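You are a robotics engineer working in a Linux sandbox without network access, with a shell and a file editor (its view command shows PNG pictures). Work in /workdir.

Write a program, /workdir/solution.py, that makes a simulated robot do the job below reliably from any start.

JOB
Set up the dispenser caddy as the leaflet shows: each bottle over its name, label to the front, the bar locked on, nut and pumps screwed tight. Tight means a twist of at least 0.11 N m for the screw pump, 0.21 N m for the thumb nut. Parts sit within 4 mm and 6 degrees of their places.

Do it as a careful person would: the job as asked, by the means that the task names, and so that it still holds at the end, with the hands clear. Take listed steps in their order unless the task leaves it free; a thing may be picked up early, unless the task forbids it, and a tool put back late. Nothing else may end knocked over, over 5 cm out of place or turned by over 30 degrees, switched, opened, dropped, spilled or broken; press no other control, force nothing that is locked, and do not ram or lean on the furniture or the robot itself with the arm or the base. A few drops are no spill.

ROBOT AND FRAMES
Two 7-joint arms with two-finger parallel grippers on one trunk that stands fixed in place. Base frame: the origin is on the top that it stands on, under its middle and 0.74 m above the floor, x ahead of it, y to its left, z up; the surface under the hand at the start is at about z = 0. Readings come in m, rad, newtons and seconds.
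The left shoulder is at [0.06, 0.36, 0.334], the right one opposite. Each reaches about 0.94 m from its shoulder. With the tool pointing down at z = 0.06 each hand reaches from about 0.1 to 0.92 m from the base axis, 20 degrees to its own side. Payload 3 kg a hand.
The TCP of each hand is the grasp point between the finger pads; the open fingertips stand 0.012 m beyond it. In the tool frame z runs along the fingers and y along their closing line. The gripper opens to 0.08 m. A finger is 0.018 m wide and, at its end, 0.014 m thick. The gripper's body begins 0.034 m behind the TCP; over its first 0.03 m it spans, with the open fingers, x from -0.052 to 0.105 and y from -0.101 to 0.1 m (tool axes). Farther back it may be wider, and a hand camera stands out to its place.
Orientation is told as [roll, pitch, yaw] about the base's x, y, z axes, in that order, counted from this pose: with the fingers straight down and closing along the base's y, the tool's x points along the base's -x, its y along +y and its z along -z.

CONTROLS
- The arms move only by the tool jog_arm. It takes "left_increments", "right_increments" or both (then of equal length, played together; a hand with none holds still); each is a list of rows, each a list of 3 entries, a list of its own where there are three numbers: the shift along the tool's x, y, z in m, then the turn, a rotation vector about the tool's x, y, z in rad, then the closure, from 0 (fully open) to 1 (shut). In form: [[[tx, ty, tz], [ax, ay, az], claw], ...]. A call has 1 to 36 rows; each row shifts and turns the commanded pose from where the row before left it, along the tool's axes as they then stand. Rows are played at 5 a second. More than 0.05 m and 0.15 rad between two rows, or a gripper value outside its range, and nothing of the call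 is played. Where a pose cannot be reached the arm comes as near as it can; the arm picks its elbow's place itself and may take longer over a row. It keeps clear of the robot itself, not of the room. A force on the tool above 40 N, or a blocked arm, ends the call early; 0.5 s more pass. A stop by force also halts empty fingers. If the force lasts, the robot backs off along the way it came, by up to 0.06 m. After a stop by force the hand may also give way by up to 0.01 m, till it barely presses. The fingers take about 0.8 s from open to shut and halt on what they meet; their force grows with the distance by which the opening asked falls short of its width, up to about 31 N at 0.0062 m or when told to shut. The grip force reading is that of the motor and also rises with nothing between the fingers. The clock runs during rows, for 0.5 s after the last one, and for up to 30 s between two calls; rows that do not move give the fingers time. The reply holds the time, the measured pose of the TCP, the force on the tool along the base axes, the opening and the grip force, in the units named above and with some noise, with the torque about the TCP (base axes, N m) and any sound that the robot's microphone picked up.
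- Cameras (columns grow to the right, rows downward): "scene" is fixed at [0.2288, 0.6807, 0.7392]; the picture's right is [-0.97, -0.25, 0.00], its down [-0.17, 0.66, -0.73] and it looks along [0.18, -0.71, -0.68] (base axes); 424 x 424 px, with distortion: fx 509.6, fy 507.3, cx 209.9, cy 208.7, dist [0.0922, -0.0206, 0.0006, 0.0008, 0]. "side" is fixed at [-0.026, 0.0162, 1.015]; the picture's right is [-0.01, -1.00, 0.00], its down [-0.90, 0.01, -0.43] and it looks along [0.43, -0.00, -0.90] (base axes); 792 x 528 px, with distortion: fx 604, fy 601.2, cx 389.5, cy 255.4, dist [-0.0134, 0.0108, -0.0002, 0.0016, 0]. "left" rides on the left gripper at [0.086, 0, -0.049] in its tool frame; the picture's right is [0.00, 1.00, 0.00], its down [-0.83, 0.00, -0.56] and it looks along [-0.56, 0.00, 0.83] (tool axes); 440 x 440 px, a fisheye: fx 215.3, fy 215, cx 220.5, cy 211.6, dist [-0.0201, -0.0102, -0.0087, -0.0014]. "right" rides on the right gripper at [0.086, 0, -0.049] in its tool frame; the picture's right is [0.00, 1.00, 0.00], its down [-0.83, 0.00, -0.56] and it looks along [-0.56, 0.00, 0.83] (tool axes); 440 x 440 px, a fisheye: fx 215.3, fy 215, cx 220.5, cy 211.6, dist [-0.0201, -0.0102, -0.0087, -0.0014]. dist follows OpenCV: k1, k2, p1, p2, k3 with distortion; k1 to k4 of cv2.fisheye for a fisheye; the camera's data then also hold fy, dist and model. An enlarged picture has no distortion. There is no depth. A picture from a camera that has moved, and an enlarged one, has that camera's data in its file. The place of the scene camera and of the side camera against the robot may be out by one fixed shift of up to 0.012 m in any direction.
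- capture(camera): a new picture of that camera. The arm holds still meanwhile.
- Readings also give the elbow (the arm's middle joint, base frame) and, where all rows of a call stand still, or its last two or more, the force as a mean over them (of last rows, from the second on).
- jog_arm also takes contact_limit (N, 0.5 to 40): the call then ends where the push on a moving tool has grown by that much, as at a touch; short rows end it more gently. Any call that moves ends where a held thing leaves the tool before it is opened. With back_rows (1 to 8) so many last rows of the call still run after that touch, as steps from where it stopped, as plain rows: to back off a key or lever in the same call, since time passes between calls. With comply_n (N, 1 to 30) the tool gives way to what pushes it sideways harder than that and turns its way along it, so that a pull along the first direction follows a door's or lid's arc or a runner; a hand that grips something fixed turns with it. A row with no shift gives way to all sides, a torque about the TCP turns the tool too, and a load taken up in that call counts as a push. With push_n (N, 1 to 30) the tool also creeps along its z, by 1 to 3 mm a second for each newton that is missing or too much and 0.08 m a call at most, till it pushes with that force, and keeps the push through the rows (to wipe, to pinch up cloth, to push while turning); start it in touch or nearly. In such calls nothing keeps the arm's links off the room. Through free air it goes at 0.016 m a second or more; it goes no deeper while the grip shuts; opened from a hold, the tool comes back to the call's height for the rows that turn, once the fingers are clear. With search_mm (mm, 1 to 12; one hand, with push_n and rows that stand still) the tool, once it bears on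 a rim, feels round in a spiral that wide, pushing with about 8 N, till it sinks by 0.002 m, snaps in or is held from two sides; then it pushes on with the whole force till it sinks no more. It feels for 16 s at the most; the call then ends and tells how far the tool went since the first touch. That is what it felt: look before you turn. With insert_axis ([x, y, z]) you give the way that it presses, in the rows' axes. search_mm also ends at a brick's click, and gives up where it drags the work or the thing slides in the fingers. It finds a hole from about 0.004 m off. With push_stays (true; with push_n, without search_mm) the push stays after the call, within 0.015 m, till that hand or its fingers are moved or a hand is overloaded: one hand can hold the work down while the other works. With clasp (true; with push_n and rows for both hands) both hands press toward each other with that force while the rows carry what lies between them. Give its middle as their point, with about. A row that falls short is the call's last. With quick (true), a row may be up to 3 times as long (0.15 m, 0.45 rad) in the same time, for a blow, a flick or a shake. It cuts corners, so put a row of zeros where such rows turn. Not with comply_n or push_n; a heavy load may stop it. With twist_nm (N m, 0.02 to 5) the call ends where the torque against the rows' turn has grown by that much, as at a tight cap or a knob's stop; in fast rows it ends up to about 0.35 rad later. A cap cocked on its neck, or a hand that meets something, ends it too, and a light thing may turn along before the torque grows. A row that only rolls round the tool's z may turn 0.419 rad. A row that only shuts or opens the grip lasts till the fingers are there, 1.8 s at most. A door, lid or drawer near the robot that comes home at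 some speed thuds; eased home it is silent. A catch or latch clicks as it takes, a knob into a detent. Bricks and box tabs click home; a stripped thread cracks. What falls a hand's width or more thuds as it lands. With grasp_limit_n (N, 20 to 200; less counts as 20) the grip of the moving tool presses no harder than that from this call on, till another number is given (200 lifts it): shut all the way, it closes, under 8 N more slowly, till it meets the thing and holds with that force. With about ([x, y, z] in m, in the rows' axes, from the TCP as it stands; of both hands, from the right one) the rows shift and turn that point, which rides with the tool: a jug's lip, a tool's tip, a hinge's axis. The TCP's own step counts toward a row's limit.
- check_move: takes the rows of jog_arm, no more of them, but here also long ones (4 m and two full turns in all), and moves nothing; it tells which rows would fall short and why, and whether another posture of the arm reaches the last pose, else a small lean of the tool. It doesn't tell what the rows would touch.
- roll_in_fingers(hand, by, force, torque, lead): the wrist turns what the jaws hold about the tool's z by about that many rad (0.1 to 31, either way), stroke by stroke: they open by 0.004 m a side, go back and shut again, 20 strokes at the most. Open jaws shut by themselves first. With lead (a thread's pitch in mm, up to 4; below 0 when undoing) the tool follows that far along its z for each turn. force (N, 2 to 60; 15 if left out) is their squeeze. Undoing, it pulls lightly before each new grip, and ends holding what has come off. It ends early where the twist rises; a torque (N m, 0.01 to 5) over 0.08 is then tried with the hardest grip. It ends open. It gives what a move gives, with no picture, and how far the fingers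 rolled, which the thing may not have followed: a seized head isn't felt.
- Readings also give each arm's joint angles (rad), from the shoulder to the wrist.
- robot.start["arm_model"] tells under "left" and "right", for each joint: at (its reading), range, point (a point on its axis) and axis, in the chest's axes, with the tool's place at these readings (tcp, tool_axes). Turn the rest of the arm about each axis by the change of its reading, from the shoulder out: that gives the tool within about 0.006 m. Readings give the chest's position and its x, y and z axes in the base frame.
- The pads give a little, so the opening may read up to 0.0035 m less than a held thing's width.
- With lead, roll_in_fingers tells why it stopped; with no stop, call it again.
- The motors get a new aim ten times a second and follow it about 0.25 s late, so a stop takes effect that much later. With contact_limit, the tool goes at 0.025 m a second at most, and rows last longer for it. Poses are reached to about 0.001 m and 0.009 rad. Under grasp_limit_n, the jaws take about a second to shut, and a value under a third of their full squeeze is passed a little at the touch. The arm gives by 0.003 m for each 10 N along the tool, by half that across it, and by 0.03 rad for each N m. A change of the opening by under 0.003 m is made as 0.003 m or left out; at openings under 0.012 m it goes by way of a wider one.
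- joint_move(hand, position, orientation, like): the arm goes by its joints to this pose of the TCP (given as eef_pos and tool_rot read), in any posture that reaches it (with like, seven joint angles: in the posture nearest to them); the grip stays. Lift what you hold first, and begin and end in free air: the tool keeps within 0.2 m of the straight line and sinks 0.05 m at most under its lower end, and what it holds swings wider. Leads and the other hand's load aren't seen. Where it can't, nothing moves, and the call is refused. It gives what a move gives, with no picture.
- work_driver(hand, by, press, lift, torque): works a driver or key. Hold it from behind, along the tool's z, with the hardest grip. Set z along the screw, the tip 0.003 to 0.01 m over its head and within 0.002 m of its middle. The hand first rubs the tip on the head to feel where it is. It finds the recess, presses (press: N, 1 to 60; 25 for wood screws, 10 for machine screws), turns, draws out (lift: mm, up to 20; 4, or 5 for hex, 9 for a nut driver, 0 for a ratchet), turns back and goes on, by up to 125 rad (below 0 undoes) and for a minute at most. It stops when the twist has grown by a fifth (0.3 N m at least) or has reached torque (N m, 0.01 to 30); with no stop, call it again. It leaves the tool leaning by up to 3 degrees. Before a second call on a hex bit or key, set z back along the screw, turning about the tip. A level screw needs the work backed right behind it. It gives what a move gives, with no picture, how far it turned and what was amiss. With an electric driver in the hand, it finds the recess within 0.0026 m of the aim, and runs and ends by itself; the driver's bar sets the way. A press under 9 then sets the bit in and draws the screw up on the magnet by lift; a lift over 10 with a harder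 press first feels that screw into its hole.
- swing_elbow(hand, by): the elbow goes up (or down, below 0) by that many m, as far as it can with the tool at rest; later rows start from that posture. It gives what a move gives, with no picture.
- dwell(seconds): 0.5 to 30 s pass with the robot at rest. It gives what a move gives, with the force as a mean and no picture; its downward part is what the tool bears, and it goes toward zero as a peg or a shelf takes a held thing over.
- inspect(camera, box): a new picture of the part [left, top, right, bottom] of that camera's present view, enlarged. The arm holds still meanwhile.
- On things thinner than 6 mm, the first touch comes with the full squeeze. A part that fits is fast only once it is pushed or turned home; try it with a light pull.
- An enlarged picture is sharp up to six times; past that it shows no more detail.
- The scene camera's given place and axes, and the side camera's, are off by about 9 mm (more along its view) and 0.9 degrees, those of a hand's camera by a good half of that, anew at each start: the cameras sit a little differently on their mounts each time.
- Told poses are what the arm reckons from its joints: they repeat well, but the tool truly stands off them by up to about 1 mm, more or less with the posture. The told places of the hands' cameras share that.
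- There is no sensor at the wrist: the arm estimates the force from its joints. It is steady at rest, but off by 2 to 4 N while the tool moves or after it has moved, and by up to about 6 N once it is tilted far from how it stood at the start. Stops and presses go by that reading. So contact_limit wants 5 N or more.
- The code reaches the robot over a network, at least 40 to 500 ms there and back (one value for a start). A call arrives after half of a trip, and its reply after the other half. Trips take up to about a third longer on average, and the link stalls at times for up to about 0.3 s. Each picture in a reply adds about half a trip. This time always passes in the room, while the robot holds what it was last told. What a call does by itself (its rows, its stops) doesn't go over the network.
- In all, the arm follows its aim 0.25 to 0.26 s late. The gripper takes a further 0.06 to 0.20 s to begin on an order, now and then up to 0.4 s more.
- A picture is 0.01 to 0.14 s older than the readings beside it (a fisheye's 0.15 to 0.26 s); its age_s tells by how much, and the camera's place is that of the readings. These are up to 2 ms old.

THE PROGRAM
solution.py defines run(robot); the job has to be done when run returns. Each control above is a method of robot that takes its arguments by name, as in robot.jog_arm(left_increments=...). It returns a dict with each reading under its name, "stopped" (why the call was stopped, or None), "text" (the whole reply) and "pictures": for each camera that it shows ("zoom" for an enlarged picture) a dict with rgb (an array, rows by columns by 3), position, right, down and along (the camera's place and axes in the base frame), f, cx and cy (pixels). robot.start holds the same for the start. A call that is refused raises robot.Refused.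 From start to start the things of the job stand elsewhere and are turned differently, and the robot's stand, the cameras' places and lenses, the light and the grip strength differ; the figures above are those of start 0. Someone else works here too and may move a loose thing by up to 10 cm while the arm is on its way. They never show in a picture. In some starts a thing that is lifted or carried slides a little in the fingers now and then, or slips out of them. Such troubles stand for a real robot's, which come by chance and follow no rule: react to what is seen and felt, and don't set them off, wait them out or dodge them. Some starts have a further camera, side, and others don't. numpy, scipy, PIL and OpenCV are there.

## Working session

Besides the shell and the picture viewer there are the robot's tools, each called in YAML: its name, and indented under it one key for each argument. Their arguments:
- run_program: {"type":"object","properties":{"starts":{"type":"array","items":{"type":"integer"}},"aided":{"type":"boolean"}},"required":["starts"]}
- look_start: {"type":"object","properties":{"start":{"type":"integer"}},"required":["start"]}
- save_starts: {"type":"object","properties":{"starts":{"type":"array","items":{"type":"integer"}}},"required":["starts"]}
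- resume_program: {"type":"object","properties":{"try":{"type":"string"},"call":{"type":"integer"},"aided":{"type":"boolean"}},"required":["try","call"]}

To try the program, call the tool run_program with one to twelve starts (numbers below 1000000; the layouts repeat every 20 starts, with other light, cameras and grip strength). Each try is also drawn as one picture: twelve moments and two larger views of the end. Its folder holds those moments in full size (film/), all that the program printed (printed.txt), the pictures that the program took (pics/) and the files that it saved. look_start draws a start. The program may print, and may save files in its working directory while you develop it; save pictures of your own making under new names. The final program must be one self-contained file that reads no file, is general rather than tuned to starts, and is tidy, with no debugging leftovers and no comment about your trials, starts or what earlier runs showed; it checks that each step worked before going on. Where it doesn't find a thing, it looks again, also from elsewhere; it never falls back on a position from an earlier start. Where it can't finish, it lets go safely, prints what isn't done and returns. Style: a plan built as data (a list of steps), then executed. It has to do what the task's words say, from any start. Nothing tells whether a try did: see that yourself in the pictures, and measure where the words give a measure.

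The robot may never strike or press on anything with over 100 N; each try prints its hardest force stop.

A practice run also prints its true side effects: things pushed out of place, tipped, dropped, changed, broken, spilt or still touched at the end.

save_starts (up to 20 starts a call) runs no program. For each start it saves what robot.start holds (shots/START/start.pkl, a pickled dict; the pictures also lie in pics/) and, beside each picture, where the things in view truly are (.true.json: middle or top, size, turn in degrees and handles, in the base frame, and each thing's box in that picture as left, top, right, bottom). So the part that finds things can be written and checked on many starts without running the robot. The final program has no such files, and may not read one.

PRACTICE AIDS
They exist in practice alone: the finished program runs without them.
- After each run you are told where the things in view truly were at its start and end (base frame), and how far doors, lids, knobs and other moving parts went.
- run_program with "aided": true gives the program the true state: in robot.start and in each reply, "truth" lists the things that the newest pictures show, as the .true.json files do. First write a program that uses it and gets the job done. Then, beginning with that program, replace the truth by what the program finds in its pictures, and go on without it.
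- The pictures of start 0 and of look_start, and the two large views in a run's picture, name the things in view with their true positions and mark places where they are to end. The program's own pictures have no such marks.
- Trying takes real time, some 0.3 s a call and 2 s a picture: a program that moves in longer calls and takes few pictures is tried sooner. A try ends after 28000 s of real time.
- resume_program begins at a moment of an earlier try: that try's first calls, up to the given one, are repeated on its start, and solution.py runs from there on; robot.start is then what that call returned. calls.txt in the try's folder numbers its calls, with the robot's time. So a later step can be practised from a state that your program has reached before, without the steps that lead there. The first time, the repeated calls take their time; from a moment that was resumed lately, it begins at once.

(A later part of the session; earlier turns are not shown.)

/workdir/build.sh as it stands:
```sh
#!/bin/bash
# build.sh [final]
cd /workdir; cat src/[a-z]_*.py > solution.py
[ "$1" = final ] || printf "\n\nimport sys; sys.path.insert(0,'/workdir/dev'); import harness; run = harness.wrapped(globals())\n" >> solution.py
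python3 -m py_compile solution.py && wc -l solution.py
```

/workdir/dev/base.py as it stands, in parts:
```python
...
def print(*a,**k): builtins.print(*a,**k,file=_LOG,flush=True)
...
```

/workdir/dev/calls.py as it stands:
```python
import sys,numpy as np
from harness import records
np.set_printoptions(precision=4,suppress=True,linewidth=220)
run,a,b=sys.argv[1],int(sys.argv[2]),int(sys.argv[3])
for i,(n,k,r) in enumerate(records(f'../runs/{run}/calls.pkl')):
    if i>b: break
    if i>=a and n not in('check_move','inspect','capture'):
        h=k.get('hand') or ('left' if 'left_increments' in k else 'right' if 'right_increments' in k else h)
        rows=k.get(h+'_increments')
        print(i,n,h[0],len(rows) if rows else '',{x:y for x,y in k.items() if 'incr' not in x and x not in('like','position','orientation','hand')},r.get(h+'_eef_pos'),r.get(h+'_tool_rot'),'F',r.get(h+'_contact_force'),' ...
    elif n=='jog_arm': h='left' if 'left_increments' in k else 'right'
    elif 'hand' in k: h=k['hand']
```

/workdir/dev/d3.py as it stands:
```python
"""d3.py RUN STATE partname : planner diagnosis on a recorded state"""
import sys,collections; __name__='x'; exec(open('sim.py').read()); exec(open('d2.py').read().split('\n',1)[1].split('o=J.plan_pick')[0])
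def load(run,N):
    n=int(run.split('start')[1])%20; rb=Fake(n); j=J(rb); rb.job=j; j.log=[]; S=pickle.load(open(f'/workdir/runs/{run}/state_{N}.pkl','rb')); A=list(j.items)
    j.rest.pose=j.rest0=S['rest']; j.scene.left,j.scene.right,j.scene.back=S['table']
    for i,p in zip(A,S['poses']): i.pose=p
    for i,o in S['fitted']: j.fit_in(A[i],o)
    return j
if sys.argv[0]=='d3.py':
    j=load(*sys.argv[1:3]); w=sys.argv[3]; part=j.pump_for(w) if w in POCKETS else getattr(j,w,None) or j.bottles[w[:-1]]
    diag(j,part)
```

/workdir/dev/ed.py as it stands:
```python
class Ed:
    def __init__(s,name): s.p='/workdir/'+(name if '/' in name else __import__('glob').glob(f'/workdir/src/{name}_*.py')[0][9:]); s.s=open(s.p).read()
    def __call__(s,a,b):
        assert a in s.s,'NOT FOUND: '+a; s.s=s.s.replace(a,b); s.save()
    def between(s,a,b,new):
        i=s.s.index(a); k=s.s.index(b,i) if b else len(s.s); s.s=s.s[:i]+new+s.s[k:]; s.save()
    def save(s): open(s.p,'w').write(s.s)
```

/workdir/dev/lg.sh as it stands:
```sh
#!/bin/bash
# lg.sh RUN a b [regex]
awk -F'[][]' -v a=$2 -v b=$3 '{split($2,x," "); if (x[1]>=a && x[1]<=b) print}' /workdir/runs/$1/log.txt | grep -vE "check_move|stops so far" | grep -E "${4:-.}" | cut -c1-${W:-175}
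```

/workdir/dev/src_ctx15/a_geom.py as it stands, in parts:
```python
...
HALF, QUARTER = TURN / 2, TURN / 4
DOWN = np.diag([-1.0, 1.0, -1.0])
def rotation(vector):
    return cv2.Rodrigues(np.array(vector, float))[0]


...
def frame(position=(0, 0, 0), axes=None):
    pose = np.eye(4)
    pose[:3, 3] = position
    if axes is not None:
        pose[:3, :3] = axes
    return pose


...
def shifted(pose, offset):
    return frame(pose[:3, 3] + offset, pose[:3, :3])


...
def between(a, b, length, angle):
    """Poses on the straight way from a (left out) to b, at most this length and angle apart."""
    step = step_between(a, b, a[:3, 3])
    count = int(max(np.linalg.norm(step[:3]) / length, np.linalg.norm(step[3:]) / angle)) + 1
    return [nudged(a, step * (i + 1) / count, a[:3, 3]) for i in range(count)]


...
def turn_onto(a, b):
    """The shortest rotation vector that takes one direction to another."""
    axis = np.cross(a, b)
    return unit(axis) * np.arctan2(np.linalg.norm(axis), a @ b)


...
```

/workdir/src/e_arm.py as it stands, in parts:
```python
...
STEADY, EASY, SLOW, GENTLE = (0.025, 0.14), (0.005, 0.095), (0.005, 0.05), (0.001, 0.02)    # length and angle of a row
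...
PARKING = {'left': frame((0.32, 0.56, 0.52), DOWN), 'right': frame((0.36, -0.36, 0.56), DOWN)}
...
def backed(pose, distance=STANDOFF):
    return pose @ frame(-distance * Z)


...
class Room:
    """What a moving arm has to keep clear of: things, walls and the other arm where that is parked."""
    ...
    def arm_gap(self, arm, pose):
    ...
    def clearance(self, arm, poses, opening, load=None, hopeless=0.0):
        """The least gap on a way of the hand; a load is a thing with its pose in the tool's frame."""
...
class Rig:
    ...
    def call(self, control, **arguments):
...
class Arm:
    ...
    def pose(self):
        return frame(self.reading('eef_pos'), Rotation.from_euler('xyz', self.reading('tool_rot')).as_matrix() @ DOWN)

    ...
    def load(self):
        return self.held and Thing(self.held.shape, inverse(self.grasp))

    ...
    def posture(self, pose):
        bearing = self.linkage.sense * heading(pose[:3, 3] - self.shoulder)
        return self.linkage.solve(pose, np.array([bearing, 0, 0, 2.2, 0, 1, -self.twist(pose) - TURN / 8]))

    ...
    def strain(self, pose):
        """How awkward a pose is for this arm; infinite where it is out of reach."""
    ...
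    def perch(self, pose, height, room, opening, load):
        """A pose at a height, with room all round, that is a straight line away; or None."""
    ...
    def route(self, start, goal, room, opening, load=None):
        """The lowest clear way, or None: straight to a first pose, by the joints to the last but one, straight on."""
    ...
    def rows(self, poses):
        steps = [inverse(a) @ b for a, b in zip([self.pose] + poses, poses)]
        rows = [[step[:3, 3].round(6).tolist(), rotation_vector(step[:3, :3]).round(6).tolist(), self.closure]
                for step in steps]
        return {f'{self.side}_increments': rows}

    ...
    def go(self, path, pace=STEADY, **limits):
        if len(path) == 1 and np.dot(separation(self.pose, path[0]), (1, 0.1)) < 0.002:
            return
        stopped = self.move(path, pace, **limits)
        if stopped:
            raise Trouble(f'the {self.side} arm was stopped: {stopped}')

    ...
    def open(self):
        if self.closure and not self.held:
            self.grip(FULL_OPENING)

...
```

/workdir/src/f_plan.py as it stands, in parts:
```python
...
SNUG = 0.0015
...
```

View /workdir/runs/058_start166/film.png

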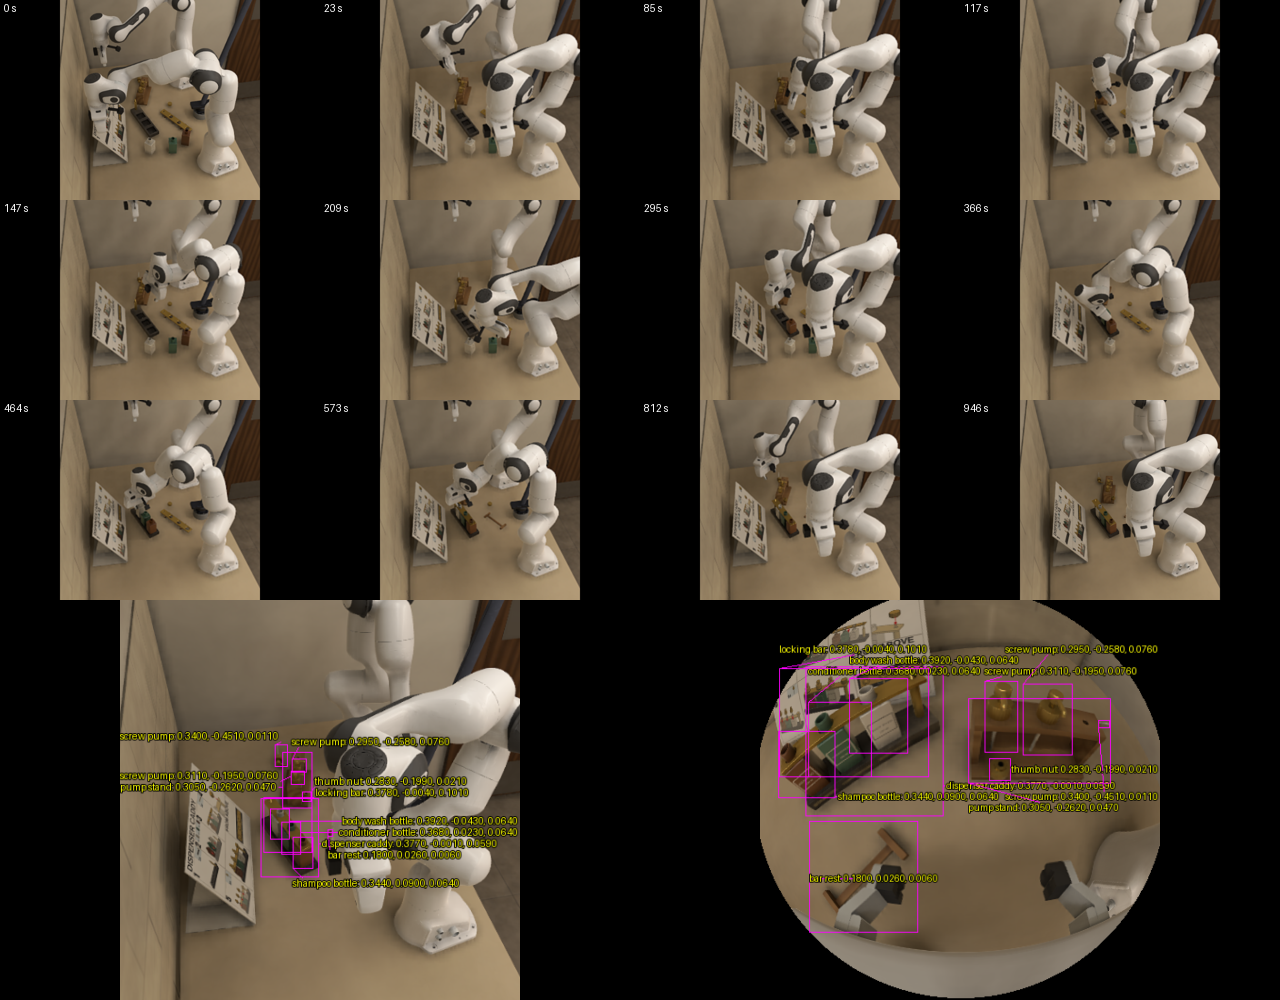

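```bash
cd /workdir/dev && export OMP_NUM_THREADS=1; sed -n 1,150p ../src/e_arm.py; cat > d14.py <<'EOF'
import sys; exec(open('d3.py').read().split("if sys.argv[0]")[0])
j=load('057_start166',438); arm=j.rig.arms['right']; j.nut.pose=frame((0.30,-0.2,0.031),rotation(HALF*X))
room=Room(j.scene)
for p in ([0.2616,-0.1449,0.0788],[0.2045,-0.1288,0.1177],[0.1513,-0.115,0.153]):
    rot=[0.024,1.0,2.904]; start=frame(p,Rotation.from_euler('xyz',rot).as_matrix()@DOWN)
    j.rig.readings['right_eef_pos']=start[:3,3]; j.rig.readings['right_tool_rot']=rot
    print('strain',arm.strain(start),arm.posture(start),'clear',room.clearance(arm,[start],.08),room.arm_gap(arm,start))
    for h in (0,.08,.13,.17,.21,.26,.31):
        a=arm.perch(start,h,room,.08,None); print('  ',h,None if a is None else a[:3,3])
    up=frame(start[:3,3]+0.05*Z,rotation(turn_onto(start[:3,2],-Z))@start[:3,:3])
    print('upright',arm.route(start,up,room,.08) is not None,arm.route(up,PARKING['right'],room,.08) is not None,room.clearance(arm,between(start,up,.02,.1),.08))
EOF
python3 d14.py
```

```text
# ------------------------------------------------------------------- arms

STEADY, EASY, SLOW, GENTLE = (0.025, 0.14), (0.005, 0.095), (0.005, 0.05), (0.001, 0.02)    # length and angle of a row
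FULL_OPENING = 0.08
LIGHTEST, HARDEST = 20, 200     # limits of the grip
STANDOFF = 0.07     # how far from a part the hand stands ready
ROOMY = 0.02        # the gap to be kept while the arm swings
SIDESTEPS = [0 * Z] + [0.06 * compass(angle) for angle in angles(6)]
OVERHANG = 0.08     # how far the arm may go beyond the right side of the table
PARKING = {'left': frame((0.32, 0.56, 0.52), DOWN), 'right': frame((0.36, -0.36, 0.56), DOWN)}
CROSSING = frame((0.33, 0, 0.33), DOWN)
FLANKS = np.array([(0, -0.08, -0.06), (0, 0.08, -0.06)])    # points of a hand that keep away from the other arm's foot
LEVERS = np.array([0.4, 0.4, 0.3, 0.3, 0.1, 0.15, 0.1])     # about how far each joint moves the hand per radian


class Trouble(Exception):
    """Something did not go as it should."""


def backed(pose, distance=STANDOFF):
    return pose @ frame(-distance * Z)


def line_of(points, count=5):
    """Points spread along the lines that join some points."""
    return np.vstack([np.linspace(a, b, count) for a, b in zip(points, points[1:])])


class Room:
    """What a moving arm has to keep clear of: things, walls and the other arm where that is parked."""

    def __init__(self, scene):
        self.scene = scene
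        self.points = np.vstack([apply(thing.pose, thing.shape.skin) for thing in scene.things])
        self.squares = np.sum(self.points ** 2, 1)
        self.complete = all(thing.pose is not None for thing in scene.members if isinstance(thing, Item))

    def around(self, centre, radius):
        return self.points[self.points @ (2 * centre) - self.squares > centre @ centre - radius ** 2]

    def gap(self, thing):
        """How far a thing is from other things and the walls, up to 0.04."""
        shape = thing.shape
        local = apply(inverse(thing.pose), self.around(thing.middle, shape.radius + 0.04))
        near = local[((local < shape.low - 0.04) | (local > shape.high + 0.04)) @ np.ones(3) == 0]
        return min(shape.distance(near).min() if len(near) else 1, 0.04, self.wall_gap(thing.corners))

    def wall_gap(self, points):
        return min(points[:, 1].min() - self.scene.right + OVERHANG, self.scene.back - points[:, 0].max())

    def arm_gap(self, arm, pose):
        wrist, elbow = arm.joints(pose)
        along = elbow - wrist
        offsets = self.around(wrist + 0.35 * along, 0.25) - wrist
        offsets -= np.clip(offsets @ along / (along @ along), 0, 0.7)[:, None] * along
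        apart = np.linalg.norm(arm.skeleton(pose)[:, None] - arm.other.parked_skeleton, axis=2).min()
        nearest = min(np.linalg.norm(offsets, axis=1).min(initial=1), wrist[2], self.wall_gap(np.array([wrist, elbow])))
        flanks = apply(pose, FLANKS)
        from_foot = np.hypot(*(flanks - arm.other.shoulder).T[:2]) - np.interp(flanks[:, 2], (0.1, 0.15), (0.16, 0.185))
        return min(nearest - 0.07, 0.4 * (apart - 0.212), from_foot.min())

    def clearance(self, arm, poses, opening, load=None, hopeless=0.0):
        """The least gap on a way of the hand; a load is a thing with its pose in the tool's frame."""
        least = 0.04
        for pose in poses:
            hand = hand_at(pose, opening)
            least = min(least, self.gap(hand), self.arm_gap(arm, pose), 4 * hand.corners[:, 2].min())
            if load:
                carried = Thing(load.shape, pose @ load.pose)
                least = min(least, self.gap(carried), carried.corners[:, 2].min())
            if least < hopeless:
                break
        return least


class Linkage:
    """The joints of an arm, from the shoulder to the wrist."""

    def __init__(self, model, chest):
        self.points, self.axes = np.add(model['point'], chest), unit(np.array(model['axis']))
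        self.zero, (self.low, self.high) = np.array(model['at']), np.transpose(model['range'])
        self.sense = np.sign(self.axes[0, 2])
        tool_axes = Rotation.from_matrix(np.transpose(model['tool_axes'])).as_matrix()
        self.tool = frame(np.add(model['tcp'], chest), tool_axes)

    def forward(self, posture):
        """The tool's pose, and a point and the axis of each joint."""
        pose, points, axes = frame(), [], []
        for point, axis, turn in zip(self.points, self.axes, posture - self.zero):
            points.append(apply(pose, point))
            axes.append(pose[:3, :3] @ axis)
            pose = nudged(pose, np.r_[0, 0, 0, turn * axes[-1]], points[-1])
        return pose @ self.tool, np.array(points), np.array(axes)

    def solve(self, pose, posture):
        """The posture near a given one that reaches a pose with the elbow up, or None."""
        upright = np.array([0, 0, 1, 0, 0.16, 0, 0])
        for _ in range(20):
            tool, points, axes = self.forward(posture)
            miss = step_between(tool, pose, tool[:3, 3]) * np.repeat((300, 60), 3)
            jacobian = np.c_[300 * np.cross(axes, tool[:3, 3] - points), 60 * axes]
            step = np.linalg.solve(jacobian @ jacobian.T + np.diag(upright + 0.05), jacobian @ miss - upright * posture)
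            posture = np.clip(posture + step / max(1, 2 * np.abs(step).max()), self.low + 0.06, self.high - 0.06)
            if np.abs(step).max() < 0.01 and np.linalg.norm(miss) < 0.5:
                return posture if abs(posture[2]) < 0.5 else None
        return None


class Rig:
    """The robot with its newest readings."""

    def __init__(self, robot):
        self.robot, self.readings = robot, dict(robot.start)
        self.arms = {side: Arm(self, side) for side in SHOULDERS}

    def call(self, control, **arguments):
        try:
            reply = getattr(self.robot, control)(**arguments)
        except self.robot.Refused as refusal:
            raise Trouble(f'{control} was refused: {refusal}') from refusal
        self.readings.update(reply)
        return reply


class Arm:
    def __init__(self, rig, side):
        self.rig, self.side, self.shoulder, self.camera = rig, side, SHOULDERS[side], Camera()
        self.closure = float(np.clip(1 - self.opening / FULL_OPENING, 0, 1))
        self.linkage = Linkage(rig.readings['arm_model'][side], rig.readings['chest position'])
        self.held = self.grasp = self.held_width = None

    def reading(self, name):
        return np.array(self.rig.readings[f'{self.side}_{name}'], float)

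    @property
    def pose(self):
        return frame(self.reading('eef_pos'), Rotation.from_euler('xyz', self.reading('tool_rot')).as_matrix() @ DOWN)

    @property
    def opening(self):
        return float(self.reading('gripper_width'))

    @property
    def load(self):
        return self.held and Thing(self.held.shape, inverse(self.grasp))

    @property
    def other(self):
        return next(arm for arm in self.rig.arms.values() if arm is not self)

strain 3.592111083112105 [ 1.27  0.13 -0.01  2.9  -1.54  1.   -0.15] clear 0.0051677463963873405 0.040082992891057115
   0 None
   0.08 None
   0.13 None
   0.17 None
   0.21 None
   0.26 None
   0.31 None
upright False True -0.0021669714203523954
strain 3.9905798788639957 [ 1.51 -0.04  0.    2.94 -1.22  1.07 -0.29] clear -0.010997350326860778 0.04363686015529904
   0 None
   0.08 None
   0.13 None
   0.17 None
   0.21 None
   0.26 None
   0.31 None
upright False True -0.007110854013630222
strain 3.515379836756164 [ 1.72 -0.16  0.02  2.92 -0.96  1.19 -0.39] clear -0.021621534364178106 0.03553962243018487
   0 None
   0.08 None
   0.13 None
   0.17 None
   0.21 None
   0.26 None
   0.31 None
upright False True -0.0192036442956196
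```

```bash
cd /workdir/dev && cat > /tmp/e3.py <<'EOF'
from ed import Ed
g=Ed('g')
g('''            if room.clearance(arm, between(hand, end, 0.015, 1) + [backed(end)], opening) > SNUG:
''','''            if (room.clearance(arm, between(hand, end, 0.015, 1) + [backed(end)], opening) > SNUG
                    and arm.route(backed(end), PARKING[arm.side], room, opening)):
''')
g('''            elif arm.pose[2, 3] < 0.16:
''','''            elif arm.pose[2, 3] < 0.16 and (part or Room(self.scene).clearance(arm, [backed(arm.pose)], 0) > 0):
''')
e=Ed('e')
e('''        self.go([shifted(self.pose, shift)], SLOW, push_n=8)
''','''        self.go([shifted(self.pose, shift)], SLOW, push_n=8, insert_axis=self.down)
''')
e('''        self.rig.call('jog_arm', **self.rows([self.pose] * 2), push_n=10, search_mm=4,
                      insert_axis=(-self.pose[2, :3]).tolist())
''','''        self.rig.call('jog_arm', **self.rows([self.pose] * 2), push_n=10, search_mm=4, insert_axis=self.down)
''')
e('''    @property
    def opening(self):
''','''    @property
    def down(self):
        """The way of gravity in the tool's axes."""
        return (-self.pose[2, :3]).tolist()

    @property
    def opening(self):
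''')
EOF
PYTHONPATH=. python3 /tmp/e3.py; cd ..; ./build.sh
```

```text
2323 solution.py
```

resume_program:
  try: "057_start166"
  call: 438
  aided: true

```text
start 166: the program ran to its end; ended at 1951 s after 555 calls; force stops 0; side effects: none; picture: runs/059_start166/film.png
truly, at the start (base frame, m): dispenser caddy middle [0.377, -0.001, 0.059], turned -70.0 degrees; shampoo bottle middle [0.158, 0.203, 0.056], turned -115.0 degrees; conditioner bottle middle [0.248, 0.243, 0.056], turned -99.0 degrees; body wash bottle middle [0.376, 0.222, 0.056], turned -132.0 degrees; locking bar middle [0.177, 0.031, 0.015], turned -56.0 degrees; screw pump middle [0.359, -0.192, 0.076], turned -118.0 degrees; screw pump middle [0.337, -0.253, 0.076], turned -110.0 degrees; screw pump middle [0.34, -0.451, 0.011], turned 175.0 degrees; thumb nut middle [0.18, -0.124, 0.011], turned -123.0 degrees; leaflet middle [0.595, 0.059, 0.133], turned -93.0 degrees; pump stand middle [0.346, -0.256, 0.047], turned -110.0 degrees
truly, at the end (base frame, m): dispenser caddy middle [0.383, 0.001, 0.059], turned -74.0 degrees; shampoo bottle middle [0.357, 0.093, 0.064], turned -73.0 degrees; conditioner bottle middle [0.376, 0.025, 0.064], turned -74.0 degrees; body wash bottle middle [0.396, -0.042, 0.064], turned -74.0 degrees; locking bar middle [0.384, -0.002, 0.101], turned -74.0 degrees; screw pump middle [0.325, -0.207, 0.076], turned -117.0 degrees; screw pump middle [0.304, -0.268, 0.076], turned -109.0 degrees; screw pump middle [0.34, -0.451, 0.011], turned 174.0 degrees; thumb nut middle [0.414, -0.106, 0.115], turned 3.0 degrees
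```

```bash
cd /workdir/dev && ./lg.sh 059_start166 0 600 'DRAW|PICK|trouble|SET|locate|done|>' | cut -c1-200 | head -70; python3 calls.py 059_start166 10 600 | grep -n "push_n" | cut -c1-200 | head -20
```

```text
[   0   823    0] ## done: find the things on the table
[  12   844   24]  locate nut v2 s0.9 m0.92 o0.72 sc13 [ 340.4 -192.5   31. ] y0 t180.0 err[ 0.4  0.5 -0.5] dy-129 T180
[  12   844   34] NO PICK nut
[  12   844   61] NO PICK nut
[  21   887   90]    > jog_arm r [0.3089, -0.2281, 0.0442] [-1.6, 0.5, -0.7] stopped in row 14 (right hand): CONTACT
[  24   898   97] DRAW right [ 0.31 -0.23  0.04] [ 0.6  -0.6  -0.54] [-37. -15.   0.]
[  39   917  121]  locate nut v2 s0.8 m0.91 o0.78 sc12 [ 300.4 -205.7   31. ] y0 t180.0 err[-0.6  0.3 -0.5] dy-129 T180
[  39   917  132] NO PICK nut
[  39   917  158] NO PICK nut
[  52   967  191]    > jog_arm r [0.3261, -0.1684, 0.0457] [-4.8, 0.0, 0.6] stopped in row 10 (right hand): CONTACT
[  55   977  197] DRAW right [ 0.33 -0.17  0.05] [ 0.62 -0.36 -0.7 ] [-37.  15.   0.]
[  67   996  223]  locate nut v2 s0.8 m0.90 o0.67 sc8 [ 289.6 -210.1    7.3] y-163 t53.9 err[ 4.  -3.1 -3.5] dy79 T136
[  81  1028  251]  locate nut v2 s0.8 m0.87 o0.60 sc13 [ 283.2 -209.7    7.3] y175 t53.9 err[ 1.2 -2.3 -3.5] dy57 T136
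[  81  1028  260] NO PICK nut
[  81  1028  275] NO PICK nut
[  93  1085  328] DRAW left [ 0.31 -0.16  0.05] [ 0.34 -0.19 -0.92] [-56. 115.   0.]
[ 106  1101  351]  locate nut v2 s0.8 m0.82 o0.83 sc12 [224.2 -98.1  21. ] y0 t180.0 err[-0.8 -0.1 -0.5] dy-128 T180
[ 109  1101  388] PICK nut left spot[-0.  -4.7 -0.7] z[0.   0.5  0.87] x[-0.   -0.87  0.5 ] out [ 0.  0. 40.]
[ 132  1172  421]    > jog_arm l [0.2899, 0.5536, 0.0232] [0.5, -4.7, 1.3] stopped in row 28 (left hand): CONTACT
[ 132  1178  421] SET nut True z -1.0 on ('table', array([0.29, 0.55, 0.02]), np.float64(-0.3))
[ 147  1205  447]  locate nut v2 s0.8 m0.86 o0.83 sc12 [284.9 557.9  14.8] y1 t90.0 err[-0.   0.4 -0.2] dy-0 T90
[ 150  1205  455] PICK nut left spot[-0.  -1.8 16.3] z[ 0.    0.71 -0.71] x[-0.   -0.71 -0.71] out [ 0.  0. 40.]
[ 184  1268  512]    > jog_arm l [0.4141, -0.1075, 0.1341] [0.5, -2.4, 2.5] stopped in row 11 (left hand): CONTACT
[ 185  1271  516]    > jog_arm l [0.4141, -0.1074, 0.1341] [0.3, -2.3, 2.5] stopped in row 6 (left hand): CONTACT
[ 186  1273  525]    > jog_arm l [0.4151, -0.1048, 0.1277] [1.4, -3.4, 3.2] the left tool went since the first touch: [0.001, 0.0024, -0.0066] | stopped in row 2 (left hand): 
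[ 186  1278  525] SET nut True z 1.5 on caddy
[ 202  1300  543]  locate nut v2 s0.6 m0.95 o0.62 sc10 [ 414.4 -106.6  110.5] y-70 t0.0 err[-0.6 -0.6 -1. ] dy-99 T0
[ 216  1325  569]    > jog_arm l [0.4154, -0.1055, 0.1243] [1.9, -3.4, 4.4] stopped in row 19 (left hand): the torque grew by the amount asked; the commanded pose is now the m
[ 505  1870 1053]    > jog_arm l [0.414, -0.1066, 0.1195] [0.8, -7.2, 3.9] stopped in row 13 (left hand): the torque grew by the amount asked; the commanded pose is now the me
[ 525  1901 1078]    > jog_arm l [0.4137, -0.1069, 0.1179] [3.4, -4.6, 2.5] stopped in row 7 (left hand): the torque grew by the amount asked; the commanded pose is now the me
[ 545  1930 1101]    > jog_arm l [0.4131, -0.1064, 0.1185] [5.1, -6.4, 4.1] stopped in row 6 (left hand): the torque grew by the amount asked; the commanded pose is now the me
[ 551  1940 1108] ## done: screw the nut tight
9:23 jog_arm r 9 {'push_n': 8, 'insert_axis': [-0.838758966169443, 0.01143372025775441, 0.5443828310219145]} [0.2736, -0.2431, 0.0438] [-0.031, 0.998, 2.333] F [-0.4, 1.6, 7.6] T [0.27, -0.67, -0.15] 
31:54 jog_arm r 8 {'push_n': 8, 'insert_axis': [-0.7194429797923977, -0.011112350004901128, 0.6944626084281316]} [0.2895, -0.1548, 0.0402] [0.009, 0.801, 2.623] F [-2.6, -0.4, 0.5] T [0.04, -0.23, -0.
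54:92 jog_arm l 26 {'push_n': 8, 'insert_axis': [-0.38941834230865047, -0.0064473743041623816, 0.9210384281006763]} [0.2572, -0.0522, 0.0353] [0.012, 0.401, 2.625] F [4.2, -5.3, 8.5] T [0.1, 0.6, 0.06
120:186 jog_arm l 2 {'push_n': 10, 'search_mm': 4, 'insert_axis': [0.7018561865139006, -0.0, 0.7123186740863703]} [0.4151, -0.1048, 0.1277] [-0.004, -0.78, -1.74] F [1.4, -3.4, 3.2] T [0.22, 0.09, -0.
```

```bash
cd /workdir && cat src/c_vision.py
```

```text
# ---------------------------------------------------------------- pictures

# Each material is a line through colours: red and blue against green, and brightness,
# all as logarithms and counted from the colour of the table.
PALETTE = {
    'table': [(0.01, -0.02, -0.8), (0, 0, -0.2), (-0.01, 0.015, 0.25)],
    'dark': [(-0.03, 0.10, -1.9), (-0.045, 0.13, -0.6)],
    'white': [(-0.04, 0.07, -0.3), (-0.06, 0.10, 0.1), (-0.09, 0.16, 0.45)],
    'green': [(-0.2, -0.1, -0.9), (-0.5, -0.1, -1.2), (-0.3, 0.04, -0.55), (-0.19, 0.15, 0.0)],
    'brown': [(0.3, -0.2, -1.9), (0.42, -0.45, -1.2), (0.27, -0.15, -0.75), (0.18, 0.02, -0.5), (0.04, 0.14, -0.05)],
    'wood': [(0.11, -0.08, -0.1), (0.17, -0.22, -0.55), (0.16, -0.27, -1.1)],
    'brass': [(0.16, -0.62, -0.9), (0.08, -0.42, -0.3), (0.03, -0.33, 0.35), (-0.1, -0.15, 0.6), (-0.12, 0.15, 0.85)],
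}
COLOUR_SPREAD = np.array([0.035, 0.045, 0.2], np.float32)
TABLE_POINTS = np.array([(x, y, 0) for x in np.arange(0.12, 0.5, 0.008) for y in np.arange(-0.52, 0.62, 0.008)])


def classify(colours):
    """For each material, how likely each colour belongs to it."""
    colours, distances = colours / COLOUR_SPREAD, []
    for line in PALETTE.values():
        line, pieces = np.array(line, np.float32) / COLOUR_SPREAD, []
        for a, b in zip(line, line[1:]):
            share = np.clip((colours - a) @ (b - a) / ((b - a) @ (b - a)), 0, 1)
            pieces.append(np.linalg.norm(colours - a - share[..., None] * (b - a), axis=-1))
        distances.append(np.min(pieces, 0))
    odds = np.exp(-2 * (distances - np.min(distances, 0)))
    likely = dict(zip(PALETTE, odds / odds.sum(0)))
    likely['brown'] = likely['brown'] + 0.8 * likely['wood']
    likely['pale'] = likely['white'] + 0.87 * likely['table']
    likely['print'] = 1 - likely['table']
    return likely


def sample(image, pixels):
    pixels = pixels.astype(np.float32)
    return cv2.remap(image, pixels[..., 0], pixels[..., 1], cv2.INTER_LINEAR, borderMode=cv2.BORDER_REPLICATE)


class Camera:
    """How a hand's camera truly sits against its told pose, and the colours that it has shown for the table."""

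    def __init__(self):
        self.error, self.table = np.eye(4), []


class View:
    """A picture with its camera. Screens are parts of the robot in its way; detail is an enlarged part of it."""

    def __init__(self, picture, camera, screens):
        self.rgb = np.asarray(picture['rgb'], np.float32)
        axes = np.c_[picture['right'], picture['down'], picture['along']]
        self.told = frame(picture['position'], Rotation.from_matrix(axes).as_matrix())
        self.focal = np.array([picture['f'], picture.get('fy', picture['f'])], float)
        self.centre = np.array([picture['cx'], picture['cy']], float)
        self.size = np.array(self.rgb.shape[1::-1])
        self.fisheye = picture['dist'] if picture.get('model') == 'fisheye' else None
        self.camera, self.screens, self.detail = camera, screens, None

    @property
    def pose(self):
        return self.told @ self.camera.error

    @property
    def eye(self):
        return self.pose[:3, 3]

    @cached_property
    def smooth(self):
        return cv2.GaussianBlur(np.log(self.rgb + 30), (0, 0), 0.7)

    @cached_property
    def materials(self):
        logs = np.log(cv2.GaussianBlur(self.rgb, (0, 0), 0.7) + 6)
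        colours = np.dstack([logs[..., 0] - logs[..., 1], logs[..., 2] - logs[..., 1], logs.mean(2)])
        points = TABLE_POINTS[self.sees(TABLE_POINTS)]
        if len(points) > 500:
            table = sample(colours, self.project(points)[None])[0]
            alike = np.abs(table[:, :2] - np.median(table[:, :2], 0)).sum(1)
            self.camera.table.append(np.median(table[alike <= np.median(alike)], 0))
        return classify(colours - np.median(self.camera.table, 0))

    def pixels(self, local):
        """Pixels of points in the camera's frame."""
        off = np.hypot(local[..., 0], local[..., 1]) + 1e-12
        if self.fisheye is None:
            bent = off / np.maximum(local[..., 2], 1e-4)
        else:
            angle = np.minimum(np.arctan2(off, local[..., 2]), 1.3)
            bent = angle * (1 + sum(k * angle ** (2 * i + 2) for i, k in enumerate(self.fisheye)))
        return self.centre + self.focal * local[..., :2] * (bent / off)[..., None]

    def project(self, points):
        return self.pixels(apply(inverse(self.pose), points))

    def shows(self, pixels):
        inside = ((pixels >= 3) & (pixels <= self.size - 4)).all(-1)
        if self.fisheye is not None:
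            inside &= np.linalg.norm(pixels - self.centre, axis=-1) < self.size[0] / 2 - 5
        return inside

    def sees(self, points, things=()):
        """Which points are in the picture and behind neither these things nor the robot."""
        return (self.shows(self.project(points)) & unhidden(self.eye, points, things)
                & unhidden(self.eye, points, self.screens, 0.001))


# ------------------------------------------------------------- silhouettes


class Window:
    """A small pinhole picture of a ball of space: what each pixel gains if a new thing explains it.

    A pixel gains 1 where it has the new thing's colour and nothing known accounts for that, and
    loses 1 where it shows the table or a known thing that the new thing would have to hide.
    """

    def __init__(self, view, scene, colours, centre=None, radius=np.inf, size=112):
        axes, half = view.pose[:3, :3], 1.55
        distance = 0.4 if centre is None else np.linalg.norm(centre - view.eye)
        if distance > 1.3 * radius:
            forward = unit(centre - view.eye)
            right = unit(np.cross(axes[:, 1], forward))
            axes, half = np.c_[right, np.cross(forward, right), forward], radius / np.sqrt(distance ** 2 - radius ** 2)
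        self.pose, self.size, self.focal = frame(view.eye, axes), size, size / 2 / half
        line = (np.arange(size) - (size - 1) / 2) / self.focal
        local = unit(np.dstack(np.meshgrid(line, line) + (np.ones((size, size)),)))
        self.rays = local @ axes.T
        pixels = view.pixels(self.rays @ view.pose[:3, :3])
        seen = {name: sample(image, pixels) for name, image in view.materials.items()}
        explained, self.depth = self.explain(seen, scene, view.screens)
        inside = np.clip((view.size[0] / 2 - 5 - np.linalg.norm(pixels - view.centre, axis=-1)) / 25, 0, 1)
        inside[[0, -1]] = inside[:, [0, -1]] = 0
        self.seen = np.dstack([seen[colour] for colour in colours])
        self.fresh = (self.seen - explained[..., None]) * inside[..., None]
        self.area = local[..., 2] ** 3 * 0.3 * distance / self.focal ** 2 * inside
        self.limit = np.where(self.fresh > 0, np.inf, self.depth[..., None])

    def explain(self, seen, scene, screens):
        """How well the known scene accounts for each pixel, and the depth of the thing that does."""
        eye, rays = self.pose[:3, 3], self.rays.reshape(-1, 3)
        ground = eye - rays * eye[2] / np.minimum(rays[:, 2:], -1e-3)
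        explained = np.where(scene.on_table(ground), seen['table'].ravel(), 1.0)
        depth = np.full(len(rays), np.inf)
        for thing in scene.things + screens:
            own_eye, own_rays = apply(inverse(thing.pose), eye), rays @ thing.pose[:3, :3]
            for solid in thing.shape.solids:
                entry = solid.entry(own_eye, own_rays, 0.001 if solid.colour else 0.002)
                hit = entry < np.inf
                fits = seen[solid.colour].ravel()[hit] if solid.colour not in (None, 'print') else 1.0
                explained[hit] = np.maximum(explained[hit], fits)
                depth[hit] = np.minimum(depth[hit], entry[hit])
        return explained.reshape(self.size, -1), depth.reshape(self.size, -1)

    def project(self, points):
        local = apply(inverse(self.pose), points)
        return (self.size - 1) / 2 + self.focal * local[..., :2] / np.maximum(local[..., 2:], 0.004)

    def paint(self, shape, pose):
        """The shape's silhouette: rows, columns and layers of colour, and the depth at each."""
        eye, patches = apply(inverse(pose), self.pose[:3, 3]), []
        for depth, solid in sorted(((np.linalg.norm(s.middle - eye), s) for s in shape.solids), key=lambda r: -r[0]):
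            depth += 0.5 * solid.radius
            patches.append((solid.corners, (depth, shape.colours.index(solid.colour))))
            if solid.colour == 'pale':
                heights = solid.corners @ pose[2, :3]
                patches.append((solid.corners[heights > heights.max() - 0.006], (depth, shape.colours.index('white'))))
        patches += [(hole, (0, 0)) for hole in shape.holes]
        pixels = (3 * self.project(apply(pose, np.vstack([patch[0] for patch in patches])))).round().astype(np.int32)
        fine, first = np.zeros((3 * self.size, 3 * self.size, 2), np.float32), 0
        for corners, paint in patches:
            cv2.fillConvexPoly(fine, cv2.convexHull(pixels[first:first + len(corners)]), paint)
            first += len(corners)
        canvas = fine[::3, ::3]
        rows, columns = np.nonzero(canvas[..., 0] > 0)
        depths, layers = canvas[rows, columns].T
        return (rows, columns, layers.astype(int)), depths

    def tally(self, shape, pose):
        """Over the part of a silhouette that is not hidden: the gain, the area of the right colour, the whole area."""
        spot, depths = self.paint(shape, pose)
        area = self.area[spot[:2]] * (depths < self.limit[spot])
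        return area @ self.fresh[spot], area @ self.seen[spot], area.sum()


def seeds(shape, rests, views, scene, count=20000):
    """Promising poses: ways to rest (any way at all, if none are given) laid on pixels of the shape's colour."""
    random = np.random.default_rng(0)
    marks = [(point, shape.colours.index(solid.colour))
             for solid in shape.solids for point in solid.skin(shape.spacing)]
    points, layers = map(np.array, zip(*[marks[i] for i in random.permutation(len(marks))[:48]]))
    windows = [Window(view, scene, shape.colours, size=400) for view in views]
    spots = [window.rays[(window.fresh[..., 0] > 0.5) & (window.rays[..., 2] < -0.2)] for window in windows]
    spots = np.vstack([np.c_[rays, np.tile(view.eye, (len(rays), 1))] for rays, view in zip(spots, views)])
    if not len(spots):
        return []
    weight = -spots[:, 2] ** 3
    rays, eyes = np.split(spots[random.choice(len(spots), count, p=weight / weight.sum())], 2, axis=1)
    anchors = random.choice(points[layers == 0], count)
    if rests:
        ways = np.array(rests)[random.integers(len(rests), size=count)]
        axes = Rotation.from_rotvec(random.uniform(0, TURN, (count, 1)) * Z).as_matrix() @ ways[:, :3, :3]
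        anchors = np.einsum('nij,nj->ni', axes, anchors)
        heights = anchors[:, 2] + ways[:, 2, 3]
    else:
        axes = Rotation.from_quat(random.normal(size=(count, 4))).as_matrix()
        anchors = np.einsum('nij,nj->ni', axes, anchors)
        heights = random.uniform(0, 0.14, count)
    origins = eyes + rays * ((heights - eyes[:, 2]) / rays[:, 2])[:, None] - anchors
    placed = np.einsum('nij,kj->nki', axes, points) + origins[:, None]
    score = np.where(scene.on_table(origins) & (placed[..., 2].min(1) > -0.004), 0.0, -np.inf)
    for window in windows:
        pixels = np.clip(window.project(placed).round().astype(int), 0, window.size - 1)
        spot = pixels[..., 1], pixels[..., 0], layers
        shown = np.linalg.norm(placed - window.pose[:3, 3], axis=2) + 0.01 < window.limit[spot]
        score += (window.fresh[spot] * shown).mean(1)
    chosen = []
    for i in np.argsort(-score)[:600]:
        if score[i] > 0 and all(np.abs(placed[i] - placed[k]).max() > 0.006 + 0.15 * shape.radius for k in chosen):
            chosen.append(i)
    return [frame(origins[i], axes[i]) for i in chosen[:40]]


# ------------------------------------------------------------------- edges

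MODEL_ERROR = 0.0003


def visible_edges(view, thing, scene):
    """The edges that a view shows: pixels, normals, which are outlines, and how a step of the thing moves them."""
    points, along, outline = thing.shape.edges(apply(inverse(thing.pose), view.eye))
    points, along = apply(thing.pose, points), along @ thing.pose[:3, :3].T
    keep = view.sees(points, scene.things) & (np.abs(np.sum(unit(points - view.eye) * along, 1)) < 0.96)
    points, pixels = points[keep], view.project(points[keep])
    normals = unit(view.project(points + 1e-4 * along[keep]) - pixels)[:, ::-1] * [-1, 1]
    moves = [(view.project(points + 1e-6 * axis) - pixels) / 1e-6 for axis in np.eye(3)]
    slope = np.sum(moves * normals, 2).T
    return pixels, normals, outline[keep], np.c_[slope, np.cross(points - thing.middle, slope)]


def edges_across(view, pixels, normals, reach):
    """For each half pixel along the normals: its offset, and the contrast where there is an edge."""
    offsets = np.arange(-reach - 1, reach + 1.25, 0.5)
    line = pixels[:, None] + offsets[None, :, None] * normals[:, None]
    tangents = (normals[:, ::-1] * [1, -1])[:, None]
    profile = np.mean([sample(view.smooth, line + k * tangents) for k in (-2, -1, 0, 1, 2)], 0)
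    contrast = np.linalg.norm(profile[:, 2:] - profile[:, :-2], axis=2)
    before, here, after = contrast[:, :-2], contrast[:, 1:-1], contrast[:, 2:]
    exact = offsets[2:-2] + 0.25 * np.clip((after - before) / np.maximum(2 * here - before - after, 1e-6), -1, 1)
    return exact, np.where((here >= before) & (here > after), here, 0)


def clarity(contrast):
    return np.clip((contrast - 0.015) / 0.06, 0, 1)


def swivelled(thing, view, scene, turns):
    """A thing's pose after the one of some turns about its z that puts the most of its outline on edges."""
    def votes(turn):
        pixels, normals, outline, _ = visible_edges(view, Thing(thing.shape, thing.pose @ spin(turn * Z)), scene)
        offsets, contrast = edges_across(view, pixels[outline], normals[outline], 3)
        return np.sum((clarity(contrast) * np.exp(-0.5 * (offsets / 1.5) ** 2)).max(1) - 0.35) - 18 * abs(turn)

    return thing.pose @ spin(max(turns, key=votes) * Z)


def scan_edges(thing, views, scene, freedom):
    """Move a thing within its freedom to where the most of its outline lies near edges."""
    scans, reach = [], 40
    for view in views:
        pixels, normals, outline, jacobian = visible_edges(view, thing, scene)
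        chosen = np.flatnonzero(outline)[::1 + outline.sum() // 150]
        if len(chosen) > 2:
            edges = clarity(edges_across(view, pixels[chosen], normals[chosen], reach)[1])
            scans.append((edges.astype(np.float32), jacobian[chosen] @ freedom))
    random, best = np.random.default_rng(0), np.zeros((1, 6))
    for scale in (0.7, 0.4, 0.25, 0.15, 0.08) if scans else ():
        trials = np.vstack([best, best[random.integers(len(best), size=500)] + scale * random.normal(size=(500, 6))])
        trials, hits = trials * freedom.any(0), []
        for edges, jacobian in scans:
            spread = 1.2 + 0.5 * scale * np.median(np.linalg.norm(jacobian, axis=1))
            nearness = np.exp(-0.5 * (np.arange(-int(3 * spread), int(3 * spread) + 1) / spread) ** 2)
            near = np.minimum(cv2.filter2D(edges, -1, nearness[None], borderType=cv2.BORDER_CONSTANT), 1)
            near[:, [0, -1]] = 0
            columns = np.clip(2 * (trials @ jacobian.T + reach) + 0.5, 0, 4 * reach).astype(int)
            hits.append(near[np.arange(len(near)), columns])
        best = trials[np.argsort(0.03 * np.sum(trials ** 2, 1) - np.hstack(hits).mean(1))[:30]]
    thing.pose = nudged(thing.pose, freedom @ best[0], thing.middle)


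def fit_edges(thing, views, scene, freedom):
    """Move a thing within its freedom onto the edges in the views.

    Returns the share of its outline that was found, and the information on its six coordinates.
    """
    start, views = thing.pose, views + [view.detail for view in views if view.detail]
    scan_edges(thing, views, scene, freedom)
    for reach, crease_weight in ((3, 0), (2.5, 0.3), (2, 0.3), (2, 0.3)):
        information, pull, found = np.zeros((6, 6)), np.zeros(6), [np.zeros(3)]
        for view in views:
            pixels, normals, outline, jacobian = visible_edges(view, thing, scene)
            if len(pixels) > 2:
                variance = 5 * (1 + np.sum((MODEL_ERROR * jacobian[:, :3]) ** 2, 1))
                offsets, contrast = edges_across(view, pixels, normals, reach)
                merit = contrast / (contrast + 0.1) * np.exp(-0.7 * (offsets / reach) ** 2)
                likeliest = np.arange(len(pixels)), merit.argmax(1)
                offset, clear = offsets[likeliest], clarity(contrast[likeliest])
                weight = clear * np.where(outline, 1, crease_weight) / (1 + (2 * offset / reach) ** 2) ** 2 / variance
                information += jacobian.T @ (jacobian * weight[:, None])
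                pull += jacobian.T @ (weight * offset)
                found.append((clear * np.exp(-0.5 * (offset / 1.2) ** 2))[outline])
        drift = np.linalg.pinv(freedom) @ step_between(start, thing.pose, apply(start, thing.shape.middle))
        step = freedom @ np.linalg.solve(freedom.T @ information @ freedom + np.eye(6), freedom.T @ pull - drift)
        thing.pose = nudged(thing.pose, step, thing.middle)
    return np.concatenate(found).mean(), information
```

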